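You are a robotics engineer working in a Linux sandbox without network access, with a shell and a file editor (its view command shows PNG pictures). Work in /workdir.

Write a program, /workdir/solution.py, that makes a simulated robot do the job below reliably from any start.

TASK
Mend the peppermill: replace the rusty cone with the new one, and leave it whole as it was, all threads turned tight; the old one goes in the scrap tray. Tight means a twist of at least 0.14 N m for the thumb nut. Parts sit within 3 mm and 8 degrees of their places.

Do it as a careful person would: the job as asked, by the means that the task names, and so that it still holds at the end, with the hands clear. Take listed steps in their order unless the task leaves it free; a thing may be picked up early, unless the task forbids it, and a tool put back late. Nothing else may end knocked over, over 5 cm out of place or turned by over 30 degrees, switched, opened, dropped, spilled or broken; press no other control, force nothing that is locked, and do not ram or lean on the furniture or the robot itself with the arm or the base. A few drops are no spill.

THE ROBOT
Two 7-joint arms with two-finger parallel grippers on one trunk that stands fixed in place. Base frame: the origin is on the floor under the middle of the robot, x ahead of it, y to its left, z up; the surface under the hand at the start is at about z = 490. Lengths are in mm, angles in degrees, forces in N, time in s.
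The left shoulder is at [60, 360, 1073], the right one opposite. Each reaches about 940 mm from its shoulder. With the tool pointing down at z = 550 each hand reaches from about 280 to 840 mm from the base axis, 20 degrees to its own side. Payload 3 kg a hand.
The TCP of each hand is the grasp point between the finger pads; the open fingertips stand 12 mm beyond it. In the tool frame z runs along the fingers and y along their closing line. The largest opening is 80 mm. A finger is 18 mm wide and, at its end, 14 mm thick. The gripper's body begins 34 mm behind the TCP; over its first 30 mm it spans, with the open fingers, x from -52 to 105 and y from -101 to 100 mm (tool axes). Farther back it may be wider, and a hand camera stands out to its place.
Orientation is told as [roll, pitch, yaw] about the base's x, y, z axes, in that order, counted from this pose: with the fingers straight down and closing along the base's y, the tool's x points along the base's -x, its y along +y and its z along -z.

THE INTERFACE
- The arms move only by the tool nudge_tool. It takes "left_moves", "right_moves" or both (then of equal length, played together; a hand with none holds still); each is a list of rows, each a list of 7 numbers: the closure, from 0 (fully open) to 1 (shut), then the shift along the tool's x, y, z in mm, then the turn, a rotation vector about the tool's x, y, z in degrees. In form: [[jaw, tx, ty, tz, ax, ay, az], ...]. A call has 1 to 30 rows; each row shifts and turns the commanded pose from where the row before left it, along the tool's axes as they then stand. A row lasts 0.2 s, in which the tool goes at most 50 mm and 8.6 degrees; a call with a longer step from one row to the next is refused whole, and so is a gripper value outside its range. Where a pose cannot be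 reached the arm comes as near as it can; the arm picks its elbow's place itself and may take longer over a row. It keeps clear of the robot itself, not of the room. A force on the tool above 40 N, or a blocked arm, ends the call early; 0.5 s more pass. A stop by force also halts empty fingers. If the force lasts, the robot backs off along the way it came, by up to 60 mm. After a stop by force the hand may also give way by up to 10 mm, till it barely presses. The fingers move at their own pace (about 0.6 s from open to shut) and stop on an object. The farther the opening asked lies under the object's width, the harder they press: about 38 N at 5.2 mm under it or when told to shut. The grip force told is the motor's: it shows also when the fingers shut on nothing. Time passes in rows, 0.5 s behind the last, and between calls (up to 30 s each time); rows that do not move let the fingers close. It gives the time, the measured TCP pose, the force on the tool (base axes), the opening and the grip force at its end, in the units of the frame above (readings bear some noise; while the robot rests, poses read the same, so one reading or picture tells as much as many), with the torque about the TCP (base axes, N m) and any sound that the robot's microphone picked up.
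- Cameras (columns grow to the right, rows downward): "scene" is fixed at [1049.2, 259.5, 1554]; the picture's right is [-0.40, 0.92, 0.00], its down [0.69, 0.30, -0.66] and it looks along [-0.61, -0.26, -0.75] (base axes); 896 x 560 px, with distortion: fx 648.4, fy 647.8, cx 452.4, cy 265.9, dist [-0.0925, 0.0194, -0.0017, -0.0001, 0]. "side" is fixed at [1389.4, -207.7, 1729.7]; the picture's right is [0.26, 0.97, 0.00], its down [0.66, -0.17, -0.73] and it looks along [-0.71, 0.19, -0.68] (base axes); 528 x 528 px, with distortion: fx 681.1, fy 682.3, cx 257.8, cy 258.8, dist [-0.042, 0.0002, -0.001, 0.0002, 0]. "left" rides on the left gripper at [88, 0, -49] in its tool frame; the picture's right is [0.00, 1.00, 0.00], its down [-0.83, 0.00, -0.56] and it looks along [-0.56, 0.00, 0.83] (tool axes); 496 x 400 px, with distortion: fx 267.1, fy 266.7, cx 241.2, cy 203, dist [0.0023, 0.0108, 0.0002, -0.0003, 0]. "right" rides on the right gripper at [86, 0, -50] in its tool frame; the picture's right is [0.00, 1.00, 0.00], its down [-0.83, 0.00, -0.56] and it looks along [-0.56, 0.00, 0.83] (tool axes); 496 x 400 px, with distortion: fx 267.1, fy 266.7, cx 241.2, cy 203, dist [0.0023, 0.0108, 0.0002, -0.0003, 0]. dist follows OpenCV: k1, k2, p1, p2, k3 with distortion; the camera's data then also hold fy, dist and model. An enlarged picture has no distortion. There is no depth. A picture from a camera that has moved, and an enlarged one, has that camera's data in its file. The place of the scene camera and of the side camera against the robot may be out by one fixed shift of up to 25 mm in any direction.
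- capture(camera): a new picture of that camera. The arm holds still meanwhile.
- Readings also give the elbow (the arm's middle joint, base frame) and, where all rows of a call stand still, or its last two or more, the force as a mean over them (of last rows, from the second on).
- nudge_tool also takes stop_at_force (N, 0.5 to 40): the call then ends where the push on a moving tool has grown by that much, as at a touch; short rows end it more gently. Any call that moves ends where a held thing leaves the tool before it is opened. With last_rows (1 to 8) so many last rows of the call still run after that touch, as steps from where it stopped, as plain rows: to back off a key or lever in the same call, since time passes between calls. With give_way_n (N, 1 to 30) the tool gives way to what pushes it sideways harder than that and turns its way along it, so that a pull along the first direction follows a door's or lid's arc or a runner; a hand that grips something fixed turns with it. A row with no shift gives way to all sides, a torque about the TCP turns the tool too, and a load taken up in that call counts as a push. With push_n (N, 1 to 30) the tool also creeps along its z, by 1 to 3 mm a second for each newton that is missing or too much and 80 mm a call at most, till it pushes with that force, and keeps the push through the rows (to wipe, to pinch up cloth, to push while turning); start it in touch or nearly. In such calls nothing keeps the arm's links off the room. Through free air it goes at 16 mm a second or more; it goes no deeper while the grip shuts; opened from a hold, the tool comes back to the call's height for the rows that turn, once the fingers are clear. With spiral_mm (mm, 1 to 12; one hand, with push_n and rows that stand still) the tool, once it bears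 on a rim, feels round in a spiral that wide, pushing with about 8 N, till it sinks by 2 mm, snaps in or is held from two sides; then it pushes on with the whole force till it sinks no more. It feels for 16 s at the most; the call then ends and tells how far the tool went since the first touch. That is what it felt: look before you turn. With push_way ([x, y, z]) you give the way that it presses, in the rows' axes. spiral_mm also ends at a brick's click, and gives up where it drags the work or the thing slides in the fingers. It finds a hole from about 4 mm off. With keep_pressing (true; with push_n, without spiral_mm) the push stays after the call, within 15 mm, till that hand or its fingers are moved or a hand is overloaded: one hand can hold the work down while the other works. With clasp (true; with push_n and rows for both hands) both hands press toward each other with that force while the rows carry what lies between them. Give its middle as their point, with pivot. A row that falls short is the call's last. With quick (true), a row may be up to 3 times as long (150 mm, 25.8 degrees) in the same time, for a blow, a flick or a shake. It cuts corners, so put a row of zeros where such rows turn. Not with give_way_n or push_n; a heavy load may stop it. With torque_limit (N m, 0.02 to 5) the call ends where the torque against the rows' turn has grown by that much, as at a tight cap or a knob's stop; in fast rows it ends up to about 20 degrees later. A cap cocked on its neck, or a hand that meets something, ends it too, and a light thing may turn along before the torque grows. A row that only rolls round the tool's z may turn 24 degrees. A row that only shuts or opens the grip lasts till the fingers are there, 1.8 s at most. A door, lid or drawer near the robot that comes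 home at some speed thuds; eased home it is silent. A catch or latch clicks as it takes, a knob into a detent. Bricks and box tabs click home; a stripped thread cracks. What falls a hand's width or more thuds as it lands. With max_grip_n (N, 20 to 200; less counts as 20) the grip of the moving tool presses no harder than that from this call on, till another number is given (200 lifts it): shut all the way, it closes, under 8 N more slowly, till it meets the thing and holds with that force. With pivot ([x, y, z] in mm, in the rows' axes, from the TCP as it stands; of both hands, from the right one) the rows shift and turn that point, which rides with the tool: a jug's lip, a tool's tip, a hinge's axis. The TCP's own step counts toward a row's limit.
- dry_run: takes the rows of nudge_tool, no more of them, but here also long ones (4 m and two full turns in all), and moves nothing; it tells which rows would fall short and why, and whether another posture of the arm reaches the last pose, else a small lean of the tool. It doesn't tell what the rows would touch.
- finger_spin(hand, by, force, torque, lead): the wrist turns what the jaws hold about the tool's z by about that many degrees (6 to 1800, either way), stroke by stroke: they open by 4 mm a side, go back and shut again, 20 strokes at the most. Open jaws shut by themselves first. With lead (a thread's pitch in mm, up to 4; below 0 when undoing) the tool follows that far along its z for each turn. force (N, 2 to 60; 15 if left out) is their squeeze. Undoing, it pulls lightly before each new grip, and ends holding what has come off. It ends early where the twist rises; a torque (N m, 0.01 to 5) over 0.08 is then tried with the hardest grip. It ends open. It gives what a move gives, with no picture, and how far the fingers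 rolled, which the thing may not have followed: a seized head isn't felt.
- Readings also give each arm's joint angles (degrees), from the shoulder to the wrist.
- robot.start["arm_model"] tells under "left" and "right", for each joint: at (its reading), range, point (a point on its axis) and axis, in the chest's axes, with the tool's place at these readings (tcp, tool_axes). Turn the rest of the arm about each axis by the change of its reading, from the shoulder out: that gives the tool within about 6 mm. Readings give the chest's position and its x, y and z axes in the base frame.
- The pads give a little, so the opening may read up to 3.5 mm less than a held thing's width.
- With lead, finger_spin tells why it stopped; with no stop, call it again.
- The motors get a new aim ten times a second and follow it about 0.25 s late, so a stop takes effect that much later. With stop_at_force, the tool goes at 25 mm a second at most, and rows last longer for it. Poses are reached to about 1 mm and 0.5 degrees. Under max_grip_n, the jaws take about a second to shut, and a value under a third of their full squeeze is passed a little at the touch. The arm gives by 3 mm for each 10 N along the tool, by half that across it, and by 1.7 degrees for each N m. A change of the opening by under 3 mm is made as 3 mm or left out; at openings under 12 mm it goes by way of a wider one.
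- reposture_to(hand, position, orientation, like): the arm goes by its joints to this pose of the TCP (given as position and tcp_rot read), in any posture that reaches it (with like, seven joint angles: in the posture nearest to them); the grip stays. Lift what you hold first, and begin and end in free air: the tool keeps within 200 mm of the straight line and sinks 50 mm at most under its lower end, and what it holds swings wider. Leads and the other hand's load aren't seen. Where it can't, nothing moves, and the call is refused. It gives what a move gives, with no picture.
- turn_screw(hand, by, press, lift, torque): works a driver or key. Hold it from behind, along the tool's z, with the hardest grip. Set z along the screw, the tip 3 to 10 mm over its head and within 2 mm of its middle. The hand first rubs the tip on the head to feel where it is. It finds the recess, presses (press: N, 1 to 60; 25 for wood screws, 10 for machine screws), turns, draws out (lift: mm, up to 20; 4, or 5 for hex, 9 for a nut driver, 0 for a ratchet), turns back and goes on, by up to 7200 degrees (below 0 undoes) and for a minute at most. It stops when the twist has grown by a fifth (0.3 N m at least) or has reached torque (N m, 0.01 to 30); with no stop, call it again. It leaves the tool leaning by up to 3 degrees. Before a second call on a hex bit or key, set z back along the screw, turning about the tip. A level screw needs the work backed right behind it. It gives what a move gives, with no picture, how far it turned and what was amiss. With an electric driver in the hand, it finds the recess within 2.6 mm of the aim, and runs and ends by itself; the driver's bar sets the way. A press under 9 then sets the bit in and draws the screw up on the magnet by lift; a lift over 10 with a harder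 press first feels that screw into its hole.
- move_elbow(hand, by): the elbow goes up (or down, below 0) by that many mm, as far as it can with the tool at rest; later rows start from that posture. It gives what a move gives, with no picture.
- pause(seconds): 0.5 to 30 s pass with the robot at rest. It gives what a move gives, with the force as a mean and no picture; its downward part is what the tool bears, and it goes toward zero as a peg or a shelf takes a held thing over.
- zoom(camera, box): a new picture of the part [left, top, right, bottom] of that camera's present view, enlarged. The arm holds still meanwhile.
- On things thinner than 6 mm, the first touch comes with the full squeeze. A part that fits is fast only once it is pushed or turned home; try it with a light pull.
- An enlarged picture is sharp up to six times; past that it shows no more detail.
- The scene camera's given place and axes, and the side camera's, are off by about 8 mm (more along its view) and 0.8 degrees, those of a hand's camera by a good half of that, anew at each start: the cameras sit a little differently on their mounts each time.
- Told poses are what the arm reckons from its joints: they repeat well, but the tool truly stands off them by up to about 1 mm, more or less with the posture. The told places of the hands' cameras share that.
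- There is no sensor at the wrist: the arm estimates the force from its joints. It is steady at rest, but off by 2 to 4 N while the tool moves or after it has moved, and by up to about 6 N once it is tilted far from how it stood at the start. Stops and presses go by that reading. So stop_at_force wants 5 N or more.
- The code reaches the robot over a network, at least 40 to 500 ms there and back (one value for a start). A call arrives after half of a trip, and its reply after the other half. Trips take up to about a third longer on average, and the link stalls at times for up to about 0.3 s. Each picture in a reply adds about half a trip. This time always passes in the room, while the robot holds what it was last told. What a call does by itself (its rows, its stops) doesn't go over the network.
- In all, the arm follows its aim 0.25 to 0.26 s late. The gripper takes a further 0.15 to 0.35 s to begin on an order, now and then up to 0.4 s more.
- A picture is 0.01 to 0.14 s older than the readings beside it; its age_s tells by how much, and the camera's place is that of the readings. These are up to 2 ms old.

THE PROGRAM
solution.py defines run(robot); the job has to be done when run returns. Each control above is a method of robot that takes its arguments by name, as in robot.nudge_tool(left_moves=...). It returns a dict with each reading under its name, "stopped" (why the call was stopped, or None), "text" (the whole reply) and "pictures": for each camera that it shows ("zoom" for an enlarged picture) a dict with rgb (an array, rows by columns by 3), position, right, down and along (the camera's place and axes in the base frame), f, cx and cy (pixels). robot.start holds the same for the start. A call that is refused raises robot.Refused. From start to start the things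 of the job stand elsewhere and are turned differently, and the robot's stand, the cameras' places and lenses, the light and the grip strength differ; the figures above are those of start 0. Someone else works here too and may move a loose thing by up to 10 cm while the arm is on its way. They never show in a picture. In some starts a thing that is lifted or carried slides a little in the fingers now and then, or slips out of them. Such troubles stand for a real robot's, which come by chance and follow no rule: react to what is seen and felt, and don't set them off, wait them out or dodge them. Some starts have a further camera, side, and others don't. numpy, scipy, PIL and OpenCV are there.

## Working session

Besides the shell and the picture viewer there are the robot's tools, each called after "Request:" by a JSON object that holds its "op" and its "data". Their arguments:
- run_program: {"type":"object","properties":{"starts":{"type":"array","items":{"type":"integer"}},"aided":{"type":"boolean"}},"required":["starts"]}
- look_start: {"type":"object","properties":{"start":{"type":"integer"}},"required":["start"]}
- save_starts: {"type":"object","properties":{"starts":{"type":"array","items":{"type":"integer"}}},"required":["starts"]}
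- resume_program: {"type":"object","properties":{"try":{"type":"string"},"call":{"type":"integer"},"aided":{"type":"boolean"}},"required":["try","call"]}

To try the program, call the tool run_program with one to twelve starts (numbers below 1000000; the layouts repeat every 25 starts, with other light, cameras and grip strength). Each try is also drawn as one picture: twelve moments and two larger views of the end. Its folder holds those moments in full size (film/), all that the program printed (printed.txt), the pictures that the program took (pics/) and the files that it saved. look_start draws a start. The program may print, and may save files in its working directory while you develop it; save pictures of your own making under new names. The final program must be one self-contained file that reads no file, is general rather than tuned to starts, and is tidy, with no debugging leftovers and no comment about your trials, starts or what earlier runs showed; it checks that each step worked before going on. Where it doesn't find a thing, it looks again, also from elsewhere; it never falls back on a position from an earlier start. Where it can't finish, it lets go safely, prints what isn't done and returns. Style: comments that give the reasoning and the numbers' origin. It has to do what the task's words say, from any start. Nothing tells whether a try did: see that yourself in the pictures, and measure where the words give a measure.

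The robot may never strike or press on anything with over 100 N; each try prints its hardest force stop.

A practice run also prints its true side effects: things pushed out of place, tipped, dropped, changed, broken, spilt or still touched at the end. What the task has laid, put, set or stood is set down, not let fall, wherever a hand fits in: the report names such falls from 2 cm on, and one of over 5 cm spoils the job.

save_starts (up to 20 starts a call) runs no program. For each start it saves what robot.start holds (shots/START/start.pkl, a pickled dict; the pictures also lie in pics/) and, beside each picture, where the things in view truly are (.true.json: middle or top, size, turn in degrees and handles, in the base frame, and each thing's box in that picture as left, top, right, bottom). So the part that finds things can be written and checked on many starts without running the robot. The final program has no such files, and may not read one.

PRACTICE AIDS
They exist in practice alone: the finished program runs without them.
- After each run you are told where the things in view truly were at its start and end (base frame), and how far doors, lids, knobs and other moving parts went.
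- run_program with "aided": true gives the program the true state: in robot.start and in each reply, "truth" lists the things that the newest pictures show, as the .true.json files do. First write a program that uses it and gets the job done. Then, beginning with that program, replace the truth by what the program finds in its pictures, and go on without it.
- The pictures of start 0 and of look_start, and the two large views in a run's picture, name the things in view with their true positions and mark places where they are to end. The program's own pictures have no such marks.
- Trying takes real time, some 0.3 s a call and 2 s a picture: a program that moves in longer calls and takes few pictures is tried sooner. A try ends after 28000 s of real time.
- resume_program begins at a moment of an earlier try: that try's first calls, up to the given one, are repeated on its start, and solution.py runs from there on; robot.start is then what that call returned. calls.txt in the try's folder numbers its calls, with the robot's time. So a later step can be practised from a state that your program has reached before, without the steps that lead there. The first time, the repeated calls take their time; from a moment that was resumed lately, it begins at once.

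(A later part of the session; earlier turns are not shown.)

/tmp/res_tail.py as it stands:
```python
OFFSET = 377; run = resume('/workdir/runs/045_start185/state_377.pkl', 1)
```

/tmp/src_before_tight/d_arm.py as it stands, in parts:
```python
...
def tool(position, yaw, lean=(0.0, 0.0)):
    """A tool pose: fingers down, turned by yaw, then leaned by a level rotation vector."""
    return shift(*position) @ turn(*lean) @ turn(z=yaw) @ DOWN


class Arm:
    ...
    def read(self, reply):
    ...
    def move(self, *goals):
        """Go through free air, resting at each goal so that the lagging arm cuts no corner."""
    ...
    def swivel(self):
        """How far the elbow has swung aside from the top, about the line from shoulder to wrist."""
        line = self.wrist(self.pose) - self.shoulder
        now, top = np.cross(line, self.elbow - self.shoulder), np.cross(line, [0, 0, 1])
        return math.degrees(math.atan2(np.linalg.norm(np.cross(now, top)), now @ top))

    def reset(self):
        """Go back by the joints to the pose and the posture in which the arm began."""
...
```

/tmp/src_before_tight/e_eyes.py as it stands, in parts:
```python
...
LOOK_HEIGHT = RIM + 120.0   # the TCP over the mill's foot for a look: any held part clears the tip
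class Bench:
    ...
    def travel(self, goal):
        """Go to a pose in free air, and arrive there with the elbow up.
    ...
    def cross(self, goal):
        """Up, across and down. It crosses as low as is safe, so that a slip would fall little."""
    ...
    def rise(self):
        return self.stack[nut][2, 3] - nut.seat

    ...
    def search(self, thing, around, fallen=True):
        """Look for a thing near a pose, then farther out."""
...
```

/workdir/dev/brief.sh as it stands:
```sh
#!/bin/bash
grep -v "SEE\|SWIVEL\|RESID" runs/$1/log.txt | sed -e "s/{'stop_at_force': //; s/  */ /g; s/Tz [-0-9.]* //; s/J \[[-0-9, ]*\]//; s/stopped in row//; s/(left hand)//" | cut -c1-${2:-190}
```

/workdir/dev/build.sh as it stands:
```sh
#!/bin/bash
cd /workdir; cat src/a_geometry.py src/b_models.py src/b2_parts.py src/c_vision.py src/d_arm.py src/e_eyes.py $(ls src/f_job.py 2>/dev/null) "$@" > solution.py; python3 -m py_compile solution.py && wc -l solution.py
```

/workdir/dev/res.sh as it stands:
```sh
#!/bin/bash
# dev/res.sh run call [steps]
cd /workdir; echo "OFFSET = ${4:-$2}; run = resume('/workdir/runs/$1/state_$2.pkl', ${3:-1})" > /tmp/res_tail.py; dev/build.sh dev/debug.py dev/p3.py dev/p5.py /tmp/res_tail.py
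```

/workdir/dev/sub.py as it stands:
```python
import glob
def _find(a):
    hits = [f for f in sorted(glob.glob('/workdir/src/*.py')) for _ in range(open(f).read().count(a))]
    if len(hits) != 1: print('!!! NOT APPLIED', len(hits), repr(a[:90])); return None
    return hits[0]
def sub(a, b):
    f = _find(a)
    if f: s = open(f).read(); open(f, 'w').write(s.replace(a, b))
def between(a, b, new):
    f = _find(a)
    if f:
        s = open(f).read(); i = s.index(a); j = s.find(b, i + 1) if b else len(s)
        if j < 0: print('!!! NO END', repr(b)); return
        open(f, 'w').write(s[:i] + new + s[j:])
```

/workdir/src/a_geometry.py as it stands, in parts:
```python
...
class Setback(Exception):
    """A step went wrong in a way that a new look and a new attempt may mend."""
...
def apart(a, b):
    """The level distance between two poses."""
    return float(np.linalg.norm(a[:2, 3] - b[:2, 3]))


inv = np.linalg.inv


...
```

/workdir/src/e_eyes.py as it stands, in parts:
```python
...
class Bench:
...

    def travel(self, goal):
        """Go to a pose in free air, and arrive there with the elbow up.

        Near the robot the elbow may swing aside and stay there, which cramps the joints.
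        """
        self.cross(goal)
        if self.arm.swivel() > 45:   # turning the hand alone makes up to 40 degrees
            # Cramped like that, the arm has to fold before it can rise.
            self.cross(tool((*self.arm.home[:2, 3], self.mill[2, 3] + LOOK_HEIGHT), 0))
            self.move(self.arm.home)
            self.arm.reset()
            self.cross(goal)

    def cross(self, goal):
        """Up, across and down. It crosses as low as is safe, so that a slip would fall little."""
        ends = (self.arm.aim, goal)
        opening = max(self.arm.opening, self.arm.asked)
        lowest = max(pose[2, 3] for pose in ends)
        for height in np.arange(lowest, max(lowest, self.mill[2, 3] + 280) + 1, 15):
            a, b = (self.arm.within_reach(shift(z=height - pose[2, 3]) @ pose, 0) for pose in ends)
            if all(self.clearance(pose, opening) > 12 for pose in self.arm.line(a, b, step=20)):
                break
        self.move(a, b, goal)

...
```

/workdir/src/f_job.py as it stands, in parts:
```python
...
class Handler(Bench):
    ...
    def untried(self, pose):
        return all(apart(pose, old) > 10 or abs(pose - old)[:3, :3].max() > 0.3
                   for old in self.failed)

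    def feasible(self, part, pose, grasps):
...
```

```bash
cd /workdir && dev/brief.sh 048_start185 175 | head -64; dev/res.sh 045_start177 303 1
```

```text
377|0 STEP put_on setting wheel
377|0 DO pick_up setting wheel
377|0 PLAN proper_grasp none 0.0
377|0 PLAN makeshift_grasp none 26.1
377|0 DO drag setting wheel
378|936 N15 [721.0, 85.4, 1002.0] [3.1, -23.8, -175.3] F [0.0, -1.8, -0.9] o 40.0 0.0  ['left hand out of reach, approached as far as the arm can: row 12 (row 12: the arm is s
379|943 N30 [603.0, 319.6, 1021.6] [-0.1, 0.2, -0.2] F [-0.3, -0.8, 1.0] o 40.0 0.1  
380|943 N1 [602.9, 319.6, 1021.7] [-0.1, 0.2, -0.3] F [-0.4, -0.7, 1.2] o 40.0 0.1  
381|945 N6 [602.5, 319.7, 1126.5] [-0.1, 0.2, -0.3] F [1.0, -1.5, -0.6] o 40.0 0.0  
382|949 UNWRING 1 6 [706.60 110.10 1037.40 y39.1 t179.8] 40.0
383|955 N30 [551.7, 202.6, 1038.7] [-9.7, -16.3, 83.1] F [0.5, -0.7, 0.3] o 40.0 0.1  ['left hand out of reach, approached as far as the arm can: row 21 (row 21: joint 7 at it
384|956 N4 [549.7, 176.2, 979.9] [-9.6, -16.4, 83.2] F [-0.7, -1.6, 0.5] o 40.0 0.1  
385|956 DO find_lost setting wheel
386|957 N1 [549.6, 176.2, 979.8] [-9.6, -16.4, 83.2] F [-0.7, -1.6, 0.5] o 40.0 0.1  
387|959 N22 [554.0, 173.8, 1022.3] [-8.8, -16.4, 80.7] F [0.8, -1.9, -0.5] o 40.0 0.0  ['left hand out of reach, approached as far as the arm can: row 5 (row 5: joint 7 at its
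388|960 N19 [554.1, 173.9, 1022.2] [-8.8, -16.4, 80.7] F [0.9, -1.9, -0.5] o 40.0 0.0  ['left hand out of reach, approached as far as the arm can: row 4 (row 4: joint 7 at its
389|961 N16 [554.1, 173.9, 1022.2] [-8.8, -16.4, 80.7] F [0.9, -1.8, -0.5] o 40.0 0.0  ['left hand out of reach, approached as far as the arm can: row 1 (row 1: joint 7 at its
390|965 UNWRING 86 5 [707.90 110.30 1038.20 y39.1 t179.7] 40.0
391|969 N15 [451.8, 211.7, 933.9] [-0.3, -0.2, -163.4] F [0.8, -2.2, 0.0] o 40.0 0.0  
393|970 N1 [451.7, 211.8, 933.8] [-0.3, -0.2, -163.4] F [0.8, -2.2, -0.1] o 56.2 0.1  
394|972 N7 [451.8, 212.1, 1084.4] [-0.3, -0.2, -163.4] F [1.0, -2.1, -1.0] o 56.2 0.0  
395|977 N24 [736.0, 78.9, 1114.3] [0.1, 0.1, -22.8] F [-0.7, -0.9, -0.6] o 56.2 0.0  
396|977 SETBACK the mill had been moved
396|977 DO pick_up setting wheel
396|977 DO find_lost setting wheel
397|979 N1 [735.9, 78.9, 1114.3] [0.1, 0.1, -22.8] F [-0.8, -0.9, -0.7] o 40.0 0.1  
398|981 N9 [736.2, 79.8, 1022.7] [0.1, 0.1, -22.8] F [0.9, -0.3, 0.4] o 40.0 0.1  
400|981 DO search setting wheel
401|984 N8 [722.2, 76.0, 1084.3] [0.1, 0.1, -23.3] F [0.2, -0.6, -0.6] o 40.0 0.1  
403|986 N8 [736.2, 78.9, 1038.2] [0.1, 0.0, -22.7] F [1.5, -0.9, 0.0] o 40.0 0.1  
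405|992 N21 [736.0, 78.7, 1038.2] [0.2, 0.4, -142.3] F [0.8, -2.3, -0.2] o 40.0 0.1  
406|992 LYING setting wheel at [736. 79. 948.] score 0.24 [733.14 79.10 946.13 y-56.4 t65.0] gap 5.9 truth [718.0, 75.0, 900.0] tilt 90 off [11.4 1.5 48.2] 9s
407|1003 N21 [705.5, 49.6, 1037.8] [0.3, -0.2, -25.7] F [1.2, -1.0, -0.4] o 40.0 0.0  
409|1008 N22 [705.2, 49.6, 1037.6] [0.3, 0.2, -145.7] F [0.8, -1.3, 0.8] o 40.0 0.2  
410|1008 LYING setting wheel at [705. 50. 896.] score 0.60 [712.79 74.48 901.21 y97.5 t90.7] gap -0.6 truth [718.0, 75.0, 900.0] tilt 90 off [-0.3 0.1 1.2] 10s
410|1008 PLAN proper_grasp none 0.0
410|1008 PLAN makeshift_grasp none 24.5
410|1008 DO drag setting wheel
411|1045 N30 [678.5, 77.5, 957.8] [-4.2, -39.9, 4.0] F [0.4, -1.3, 1.4] o 49.0 0.0  
412|1046 N1 [678.6, 77.9, 957.9] [-4.1, -39.9, 4.1] F [0.6, -1.1, 1.4] o 49.0 0.0  
413|1046 GRASP setting wheel [713.11 74.69 900.35 y96.7 t89.6] tool [713.43 76.29 914.56 1.82 -2.1 -41.03] askew 130 truth [718.0, 75.0, 900.0] tilt 90 off [0.1 0.3 0.4]
414|1047 N4 [695.6, 77.2, 936.6] [-4.2, -41.0, 3.6] F [0.9, -2.0, -0.1] o 49.0 0.1  
415|1049 N7 7.0} [712.3, 75.9, 916.1] [-4.3, -41.0, 3.6] F [0.3, -1.2, 3.0] o 49.0 0.1  [' 7 : TOUCH']
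416|1050 N2 [712.5, 75.9, 916.0] [-4.4, -41.0, 3.5] F [-2.5, -1.7, 4.2] o 49.0 0.3  
417|1052 N1 [712.3, 75.2, 920.2] [-4.7, -41.2, 3.5] F [-3.6, -2.4, 11.3] o 29.5 39.0  
418|1054 N1 [713.0, 75.2, 919.9] [-4.7, -41.0, 3.5] F [0.9, -2.2, 1.6] o 48.6 0.2  
419|1055 N5 [678.2, 78.3, 956.5] [-4.1, -41.2, 3.1] F [1.1, -1.4, 0.8] o 48.6 0.0  
419|1055 SETBACK the fingers did not close on the setting wheel
419|1055 DO pick_up setting wheel
419|1055 DO find_lost setting wheel
420|1056 N1 [677.6, 78.5, 956.2] [-4.1, -41.2, 3.1] F [0.4, -2.1, 0.5] o 39.6 0.0  
421|1060 N16 [736.8, 78.4, 1022.8] [0.1, 0.0, -22.6] F [-1.1, -1.0, -1.4] o 39.6 0.0  
423|1060 DO search setting wheel
424|1063 N8 [713.6, 74.8, 1084.0] [0.1, 0.0, -23.5] F [1.0, -0.6, 0.2] o 39.6 0.0  
426|1065 N8 [712.0, 46.7, 1037.6] [0.1, -0.1, -25.4] F [0.9, -2.4, 1.1] o 39.6 0.0  
428|1071 N22 [712.2, 46.6, 1037.5] [-0.1, 0.0, -145.5] F [0.3, -0.6, 0.0] o 39.6 0.0  
429|1071 LYING setting wheel at [712. 47. 896.] score 0.56 [719.55 68.91 901.35 y98.6 t88.9] gap -0.5 truth [725.0, 69.0, 901.0] tilt 92 off [-0.5 0.7 0.4] 9s
429|1071 PLAN proper_grasp none 0.0
429|1071 PLAN makeshift_grasp none 23.8
429|1071 DO drag setting wheel
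430|1107 N30 [680.0, 70.4, 953.2] [-4.9, -49.0, 6.2] F [0.0, -1.1, 1.8] o 39.6 0.0  
431|1108 N2 [680.0, 70.6, 952.8] [-4.8, -48.8, 6.1] F [1.0, -1.3, 1.7] o 39.6 0.0  
432|1108 GRASP setting wheel [719.58 68.85 900.51 y98.5 t89.2] tool [722.14 70.52 915.73 3.75 -0.28 -48.74] askew 137 truth [725.0, 69.0, 901.0] tilt 92 off [-0.5 0.6 -0.4]
433|1110 N4 [700.5, 71.1, 933.8] [-4.8, -48.8, 6.1] F [2.2, -1.7, 0.7] o 39.6 0.1  
2195 solution.py
```

Request:
{"op": "resume_program", "data": {"try": "045_start177", "call": 303, "aided": true}}

```text
start 177: the program ran to its end; ended at 2479 s after 382 calls; force stops 0; side effects: none; picture: runs/049_start177/film.png
truly, at the start (base frame, mm): peppermill middle [767.0, 52.0, 866.0], turned -72.0 degrees; new cone middle [708.0, 185.0, 806.0], turned -11.0 degrees; mill bridge middle [771.0, 54.0, 908.0], turned -72.0 degrees; setting wheel middle [771.0, 54.0, 921.0], turned -72.0 degrees; mill crank middle [784.0, 15.0, 946.0], turned -72.0 degrees; thumb nut middle [771.0, 54.0, 951.0], turned -72.0 degrees; rusty cone middle [771.0, 54.0, 894.0], turned -72.0 degrees; scrap tray top [700.0, -100.0, 788.0], turned -83.0 degrees; scrap tray middle [700.0, -100.0, 795.0], turned -83.0 degrees; green work board middle [757.0, 66.0, 777.0], turned -83.0 degrees
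truly, at the end (base frame, mm): peppermill middle [770.0, 53.0, 866.0], turned -72.0 degrees; new cone middle [780.0, 66.0, 892.0], turned 71.0 degrees; mill bridge middle [531.0, -91.0, 776.0], turned -27.0 degrees; setting wheel middle [563.0, -11.0, 775.0], turned -71.0 degrees; mill crank middle [510.0, 152.0, 789.0], turned -160.0 degrees; thumb nut middle [547.0, 86.0, 781.0], turned -177.0 degrees; rusty cone middle [701.0, -99.0, 810.0], turned -111.0 degrees; scrap tray top [701.0, -100.0, 788.0], turned -83.0 degrees; green work board middle [757.0, 66.0, 777.0], turned -83.0 degrees
Trying again: the fingers met something at the new cone.
Trying again: the fingers met something at the new cone.
Trying again: the fingers met something at the new cone.
Trying again: the fingers did not close on the new cone.
Stopped the hand cannot get at the new cone
```

```bash
cd /workdir && cat > /tmp/ed.py <<'E'
exec(open('/workdir/dev/sub.py').read())
between("    def travel(self, goal):", "    def cross(self, goal):", '''    def travel(self, goal):
        """Go to a pose in free air, and arrive there with the elbow up.

        Near the robot the elbow may swing aside and stay there, which cramps the joints. Turning
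        the hand alone swings it by up to 40 degrees.
        """
        self.cross(goal)
        if self.arm.swivel() > 45 or not alike(self.arm.pose, goal):
            # Cramped like that, the arm has to fold before it can rise.
            self.cross(tool((*self.arm.home[:2, 3], self.mill[2, 3] + LOOK_HEIGHT), 0))
            self.move(self.arm.home)
            self.arm.reset()
            self.cross(goal)
        if not alike(self.arm.pose, goal):
            raise Setback('the arm fell short of its goal')

''')
sub('''inv = np.linalg.inv
''', '''def alike(a, b):
    """Whether two poses lie within 10 mm and about 17 degrees of each other."""
    return np.linalg.norm((a - b)[:3, 3]) < 10 and abs(a - b)[:3, :3].max() < 0.3


inv = np.linalg.inv
''')
sub('''        return all(apart(pose, old) > 10 or abs(pose - old)[:3, :3].max() > 0.3
                   for old in self.failed)
''', '''        return not any(alike(pose, old) for old in self.failed)
''')
E
python3 /tmp/ed.py; grep -h "RESID" runs/03[678]*/log.txt runs/04[345]*/log.txt | python3 -c "
import sys,re,numpy as np
v=[]
for l in sys.stdin:
    m=re.search(r'\[(.*)\] ([\d.]+)',l); a=np.array(m.group(1).split(),float); v.append((np.linalg.norm(a),float(m.group(2)),l.strip()))
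v.sort(reverse=True); print(len(v)); [print(x[2]) for x in v[:14]]"; grep -h "out of reach" runs/03[678]*/log.txt runs/04[45]*/log.txt | sed -e 's/.*out of reach//' | cut -c1-170
```

```text
2220
225|502 RESID [-317.84  -80.35   50.9 ] 0.22
283|770 RESID [ 283.53 -111.01    0.35] 0.48
221|504 RESID [ 187.92 -210.78    0.05] 0.4
175|332 RESID [  34.31 -270.33   47.58] 0.91
223|546 RESID [139.4  236.1   13.94] 0.91
279|634 RESID [ -10.4  -272.26    3.39] 0.53
105|215 RESID [  86.42  191.45 -155.21] 3.27
205|423 RESID [  32.82 -247.15   48.74] 0.8
239|506 RESID [ -23.67 -194.9   158.18] 0.04
131|307 RESID [ -22.32  199.31 -146.52] 0.38
151|365 RESID [ 190.8   -39.15 -154.11] 1.91
192|422 RESID [-154.56 -185.86   47.94] 0.15
141|343 RESID [-184.21  -33.58 -146.86] 0.29
220|563 RESID [-128.73 -129.23 -148.62] 0.65
, approached as far as the arm can: row 4 (row 4: joint 6 at its end (1 is at the shoulder); short by 3.0 mm and 0.0 degrees)']
, approached as far as the arm can: row 4 (row 4: joint 6 at its end (1 is at the shoulder); short by 3.0 mm and 0.0 degrees)']
```

```bash
cd /workdir && wc -l src/*.py && cat dev/build.sh && cat src/a_geometry.py src/b_models.py
```

```text
   193 src/a_geometry.py
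    76 src/b2_parts.py
    74 src/b_models.py
   305 src/c_vision.py
   135 src/d_arm.py
   485 src/e_eyes.py
   748 src/f_job.py
  2016 total
#!/bin/bash
cd /workdir; cat src/a_geometry.py src/b_models.py src/b2_parts.py src/c_vision.py src/d_arm.py src/e_eyes.py $(ls src/f_job.py 2>/dev/null) "$@" > solution.py; python3 -m py_compile solution.py && wc -l solution.py
"""Mend the peppermill with the left arm and its hand camera.

The mill is a stack on a fixed spindle: cone, bridge, setting wheel, crank, thumb nut. Only the
nut has a thread. The program unscrews it, lays the upper four parts out on the table, stands the
rusty cone in the scrap tray, and builds the stack up again over the new cone.

The metal parts mirror their surroundings, so their colour says little. They are found by their
edges instead: a model of each thing is fitted to the edges in enlarged pictures. Lengths are in
mm and angles in degrees; a pose is a 4 x 4 matrix from a thing's own frame to the base frame.
"""
import contextlib
import itertools
import math
from dataclasses import dataclass, field

import cv2
import numpy as np
from numpy.lib.stride_tricks import sliding_window_view
from scipy.ndimage import map_coordinates
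from scipy.optimize import differential_evolution
from scipy.spatial.transform import Rotation


class Failure(Exception):
    """A step cannot be finished."""


class Setback(Exception):
    """A step went wrong in a way that a new look and a new attempt may mend."""


# ---------------------------------------------------------------------------------------- poses

def shift(x=0.0, y=0.0, z=0.0):
    pose = np.eye(4)
    pose[:3, 3] = x, y, z
    return pose


def turn(x=0.0, y=0.0, z=0.0):
    """The pose that turns by this rotation vector."""
    pose = np.eye(4)
    pose[:3, :3] = cv2.Rodrigues(np.radians([x, y, z]))[0]
    return pose


def apply(pose, points):
    return np.asarray(points) @ pose[:3, :3].T + pose[:3, 3]


def varied(pose, change):
    """The pose shifted by change[:3] along its own axes and turned by change[3:] about them."""
    return pose @ shift(*change[:3]) @ turn(*change[3:6])


def wrap(angle, period=360.0):
    return (angle + period / 2) % period - period / 2


def bearing(vector):
    return math.degrees(math.atan2(vector[1], vector[0]))


def tilt(pose):
    return math.degrees(math.acos(np.clip(pose[2, 2], -1, 1)))


def apart(a, b):
    """The level distance between two poses."""
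    return float(np.linalg.norm(a[:2, 3] - b[:2, 3]))


def alike(a, b):
    """Whether two poses lie within 10 mm and about 17 degrees of each other."""
    return np.linalg.norm((a - b)[:3, 3]) < 10 and abs(a - b)[:3, :3].max() < 0.3


inv = np.linalg.inv


# --------------------------------------------------------------------------------------- shapes

def segment(a, b, step):
    """Points and directions along a straight edge."""
    count = max(1, round(np.linalg.norm(b - a) / step))
    return a + (np.arange(count)[:, None] + 0.5) / count * (b - a), np.tile(b - a, (count, 1))


class Lathe:
    """A turned body. Its profile lists (radius, height) upward; rings are its sharp edges."""

    def __init__(self, profile, rings, bore=-99.0, at=(0.0, 0.0), outline=True):
        self.radii, self.heights = np.array(profile, float).T
        self.bores = np.broadcast_to(bore, len(profile))
        self.rings, self.outline = rings, outline
        self.at = np.array([*at, 0.0])

    def gap(self, points):
        """Roughly the distance of points from the body; below zero inside it."""
        x, y, z = np.moveaxis(points - self.at, -1, 0)
        r = np.hypot(x, y)
        return np.maximum.reduce([r - np.interp(z, self.heights, self.radii),
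                                  np.interp(z, self.heights, self.bores) - r,
                                  self.heights[0] - z, z - self.heights[-1]])

    def _arc(self, radius, height, a):
        return (self.at + np.c_[radius * np.cos(a), radius * np.sin(a), 0 * a + height],
                np.c_[-np.sin(a), np.cos(a), 0 * a])

    def _circle(self, radius, height, step):
        count = max(8, int(2 * np.pi * radius / step))
        return self._arc(radius, height, np.linspace(0, 2 * np.pi, count, endpoint=False))

    def surface(self, step):
        count = 2 + int((self.heights[-1] - self.heights[0]) / step)
        heights = np.linspace(self.heights[0], self.heights[-1], count)
        return np.vstack([self._circle(np.interp(z, self.heights, self.radii), z, step)[0]
                          for z in heights])

    def edges(self, eye, step):
        """Points and directions of the rings, and of the outline as seen from the eye."""
        found = [self._circle(radius, height, step) for radius, height in self.rings]
        if not self.outline:
            return found
        x, y, z = eye - self.at
        toward, slopes = math.atan2(y, x), np.diff(self.radii) / np.diff(self.heights)
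        # The line of sight grazes each face of the profile this far round from the eye's side.
        grazes = np.arccos(np.clip((self.radii[1:] + slopes * (z - self.heights[1:]))
                                   / max(math.hypot(x, y), 1e-6), -1, 1))
        for k, side in itertools.product(range(len(slopes)), (-1, 1)):
            ends = np.c_[self.radii, self.heights][k:k + 2]
            if 0 < grazes[k] < np.pi:
                a = toward + side * grazes[k]
                found.append(segment(*(self.at + [r * np.cos(a), r * np.sin(a), h]
                                       for r, h in ends), step))
            # From one face to the next, the outline runs along the corner between them.
            radius, height = ends[0]
            if k and slopes[k] < slopes[k - 1] and (radius, height) not in self.rings:
                a = np.arange(*sorted(grazes[k - 1:k + 1]), step / radius)
                found.append(self._arc(radius, height, toward + side * a))
        return found


class Block:
    """A box between two corners; lines lists its sharp edges as pairs of end points."""

    def __init__(self, low, high, lines=()):
        self.low, self.high = np.minimum(low, high), np.maximum(low, high)
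        self.lines = np.array(lines, float)

    def gap(self, points):
        return np.maximum(self.low - points, points - self.high).max(axis=-1)

    def surface(self, step):
        ticks = [np.linspace(a, b, 2 + int((b - a) / step)) for a, b in zip(self.low, self.high)]
        points = np.stack(np.meshgrid(*ticks), -1).reshape(-1, 3)
        return points[self.gap(points) > -1e-6]

    def edges(self, eye, step):
        return [segment(a, b, step) for a, b in self.lines]


class Shape:
    """A thing as a set of pieces; step is the spacing of the points taken along its edges."""

    def __init__(self, step, *pieces):
        self.step, self.pieces = step, pieces
        self.round = len(pieces) == 1
        self.points = np.vstack([piece.surface(min(4 * step, 8.0)) for piece in pieces])
        self.middle = (self.points.min(axis=0) + self.points.max(axis=0)) / 2
        self.size = float(np.linalg.norm(self.points - self.middle, axis=1).max())

    def gap(self, points):
        return np.min([piece.gap(points) for piece in self.pieces], axis=0)

    def hides(self, points, eye):
        """Which points the shape hides from the eye, all in the shape's own frame."""
        rays = eye - points
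        length = np.linalg.norm(rays, axis=1, keepdims=True)
        rays = rays / length
        # Each ray is probed inside the shape's bounding ball, most finely near its start.
        nearest = ((self.middle - points) * rays).sum(axis=1, keepdims=True)
        first = np.clip(nearest - self.size, 0.4, length)
        last = np.clip(nearest + self.size, 0.4, length)
        t = first + (last - first) * np.linspace(0, 1, 24) ** 1.5
        return (self.gap(points[:, None] + t[..., None] * rays[:, None]) < -0.2).any(axis=1)

    def edges(self, eye, coarse=1.0):
        """Points and directions of the edges that can be seen from the eye."""
        found = [e for piece in self.pieces for e in piece.edges(eye, self.step * coarse)]
        points, directions = (np.vstack(column) for column in zip(*found))
        seen = ~self.hides(points, eye)
        return points[seen], directions[seen]


def rails(x0, x1, half, z):
    """The two long edges of a bar along x."""
    return [[(x0, y, z), (x1, y, z)] for y in (-half, half)]


def frame(half_x, half_y, z, corner):
    """The four sides of a rectangle, short of its rounded corners."""
    return (rails(corner - half_x, half_x - corner, half_y, z)
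            + [[(x, corner - half_y, z), (x, half_y - corner, z)] for x in (-half_x, half_x)])


# Sizes are measured on the things themselves, in enlarged pictures from several sides. Each
# frame has its origin on the axis at the thing's foot, z upward and x along the bar or arm.
RIM, SPINDLE_TIP, BOARD_THICKNESS, TRAY_FLOOR = 118.0, 164.0, 14.0, 4.0
HOPPER_RADIUS, KNOB = 52.0, 80.0
MILL = Shape(
    3.0,
    Block((-64, -64, 0), (64, 64, 85), frame(64, 64, 85, 8)),
    Block((-7, -74, 10), (7, 74, 40)),   # the drawer's knob, on whichever side it is
    Lathe([(22, 85), (40, 98), (52, 114), (52, RIM)], [(52, RIM), (46, RIM)],
          bore=(20, 32, 43, 46), outline=False),
    *(Block((x * 44, y * 12, RIM), (x * 54, y * 18, RIM + 6))   # the lugs beside the bridge
      for x in (-1, 1) for y in (-1, 1)),
    Lathe([(4, 85), (4, SPINDLE_TIP)], [], outline=False))
# The tray's edges are its rim's outer one and the line where its wall rounds off into the foot.
# The rim's inner edge is white on white and often faint, so only a third of it is counted.
TRAY = Shape(
    3.0,
    Block((-45, -55, 0), (45, 55, TRAY_FLOOR),
          frame(45.3, 55.2, 21.8, 10) + frame(45.3, 55.2, 7, 10) + frame(41.6, 51.6, 21.8, 33)),
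    *(Block((s * 41.6, -55, 0), (s * 45.3, 55, 21.8)) for s in (-1, 1)),
    *(Block((-45, s * 51.6, 0), (45, s * 55.2, 21.8)) for s in (-1, 1)))
CONE = Shape(
    0.8,
    Lathe([(16.7, 0), (16.7, 4), (8.2, 24.1), (7.5, 24.5), (7.5, 42.9), (6.5, 44)],
          [(16.7, 0), (8.2, 24.1), (7.5, 42.9), (6.5, 44), (4.3, 44)], bore=4.3))
BRIDGE = Shape(
    1.0,
    Lathe([(14.5, 0), (14.5, 12.2), (14, 13)],
          [(14.5, 0.2), (14.5, 12.2), (14, 13), (9, 13), (8.2, 11.6), (8.2, 0)], bore=8.2),
    *(Block((s * 9, -10.9, 0), (s * 56, 10.9, 6),
            [line for z in (0.2, 6) for line in rails(s * 9, s * 52, 10.9, z)]
            + [[(s * 56, -7, z), (s * 56, 7, z)] for z in (0.2, 6)]) for s in (-1, 1)))
WHEEL = Shape(
    1.0,
    Lathe([(18, 0), (18, 9.3), (17.4, 10)],
          [(18, 0.5), (18, 9.3), (17.4, 10), (5.15, 10), (4.35, 9.15), (4.7, 0)], bore=4.35))
CRANK = Shape(
    1.0,
    Lathe([(11.9, 0), (11.9, 13.2), (11.4, 14)],
          [(11.9, 0.4), (11.9, 13.2), (11.4, 14), (5.05, 14), (4.3, 13.15), (4.6, 0)], bore=4.3),
    Block((12, -6.1, 4.0), (87, 6.1, 7.2), rails(12, 86, 6.1, 4.0) + rails(12, 86, 6.1, 7.2)),
    Lathe([(4.5, 7.2), (6.5, 14), (11.5, 26.9), (10.8, 34.9), (4.8, 39.9)],
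          [(10.8, 34.9), (4.8, 39.9)], at=(KNOB, 0)))
NUT = Shape(
    0.7,
    Lathe([(13.6, 0), (13.6, 14.5), (13.4, 15.5), (10.8, 18.5), (8.8, 20.4), (5.5, 21.7),
           (2, 22.3)], [(5.1, 0), (13.45, 1.1), (13.4, 15.5)]))

PADS_OFF = 0.37   # the pads' middle plane lies this far along the tool's y


def fingers(opening):
    """The dark finger pads in the tool frame, with the edges that the hand camera sees."""
    pads = []
    for side in (-1, 1):
        inner, outer = (PADS_OFF + side * (opening / 2 + d) for d in (0.0, 9.3))
        first, last = inner + side * 2, outer - side * 2
        pads.append(Block((-9, inner, -5.85), (9, outer, 9), [
            [(9, first, 9), (9, last, 9)], [(9, first, -5.85), (9, last, -5.85)],
            [(-9, first, -5.85), (-9, last, -5.85)], [(9, outer, -5), (9, outer, 8)]]))
    return Shape(0.5, *pads)
```

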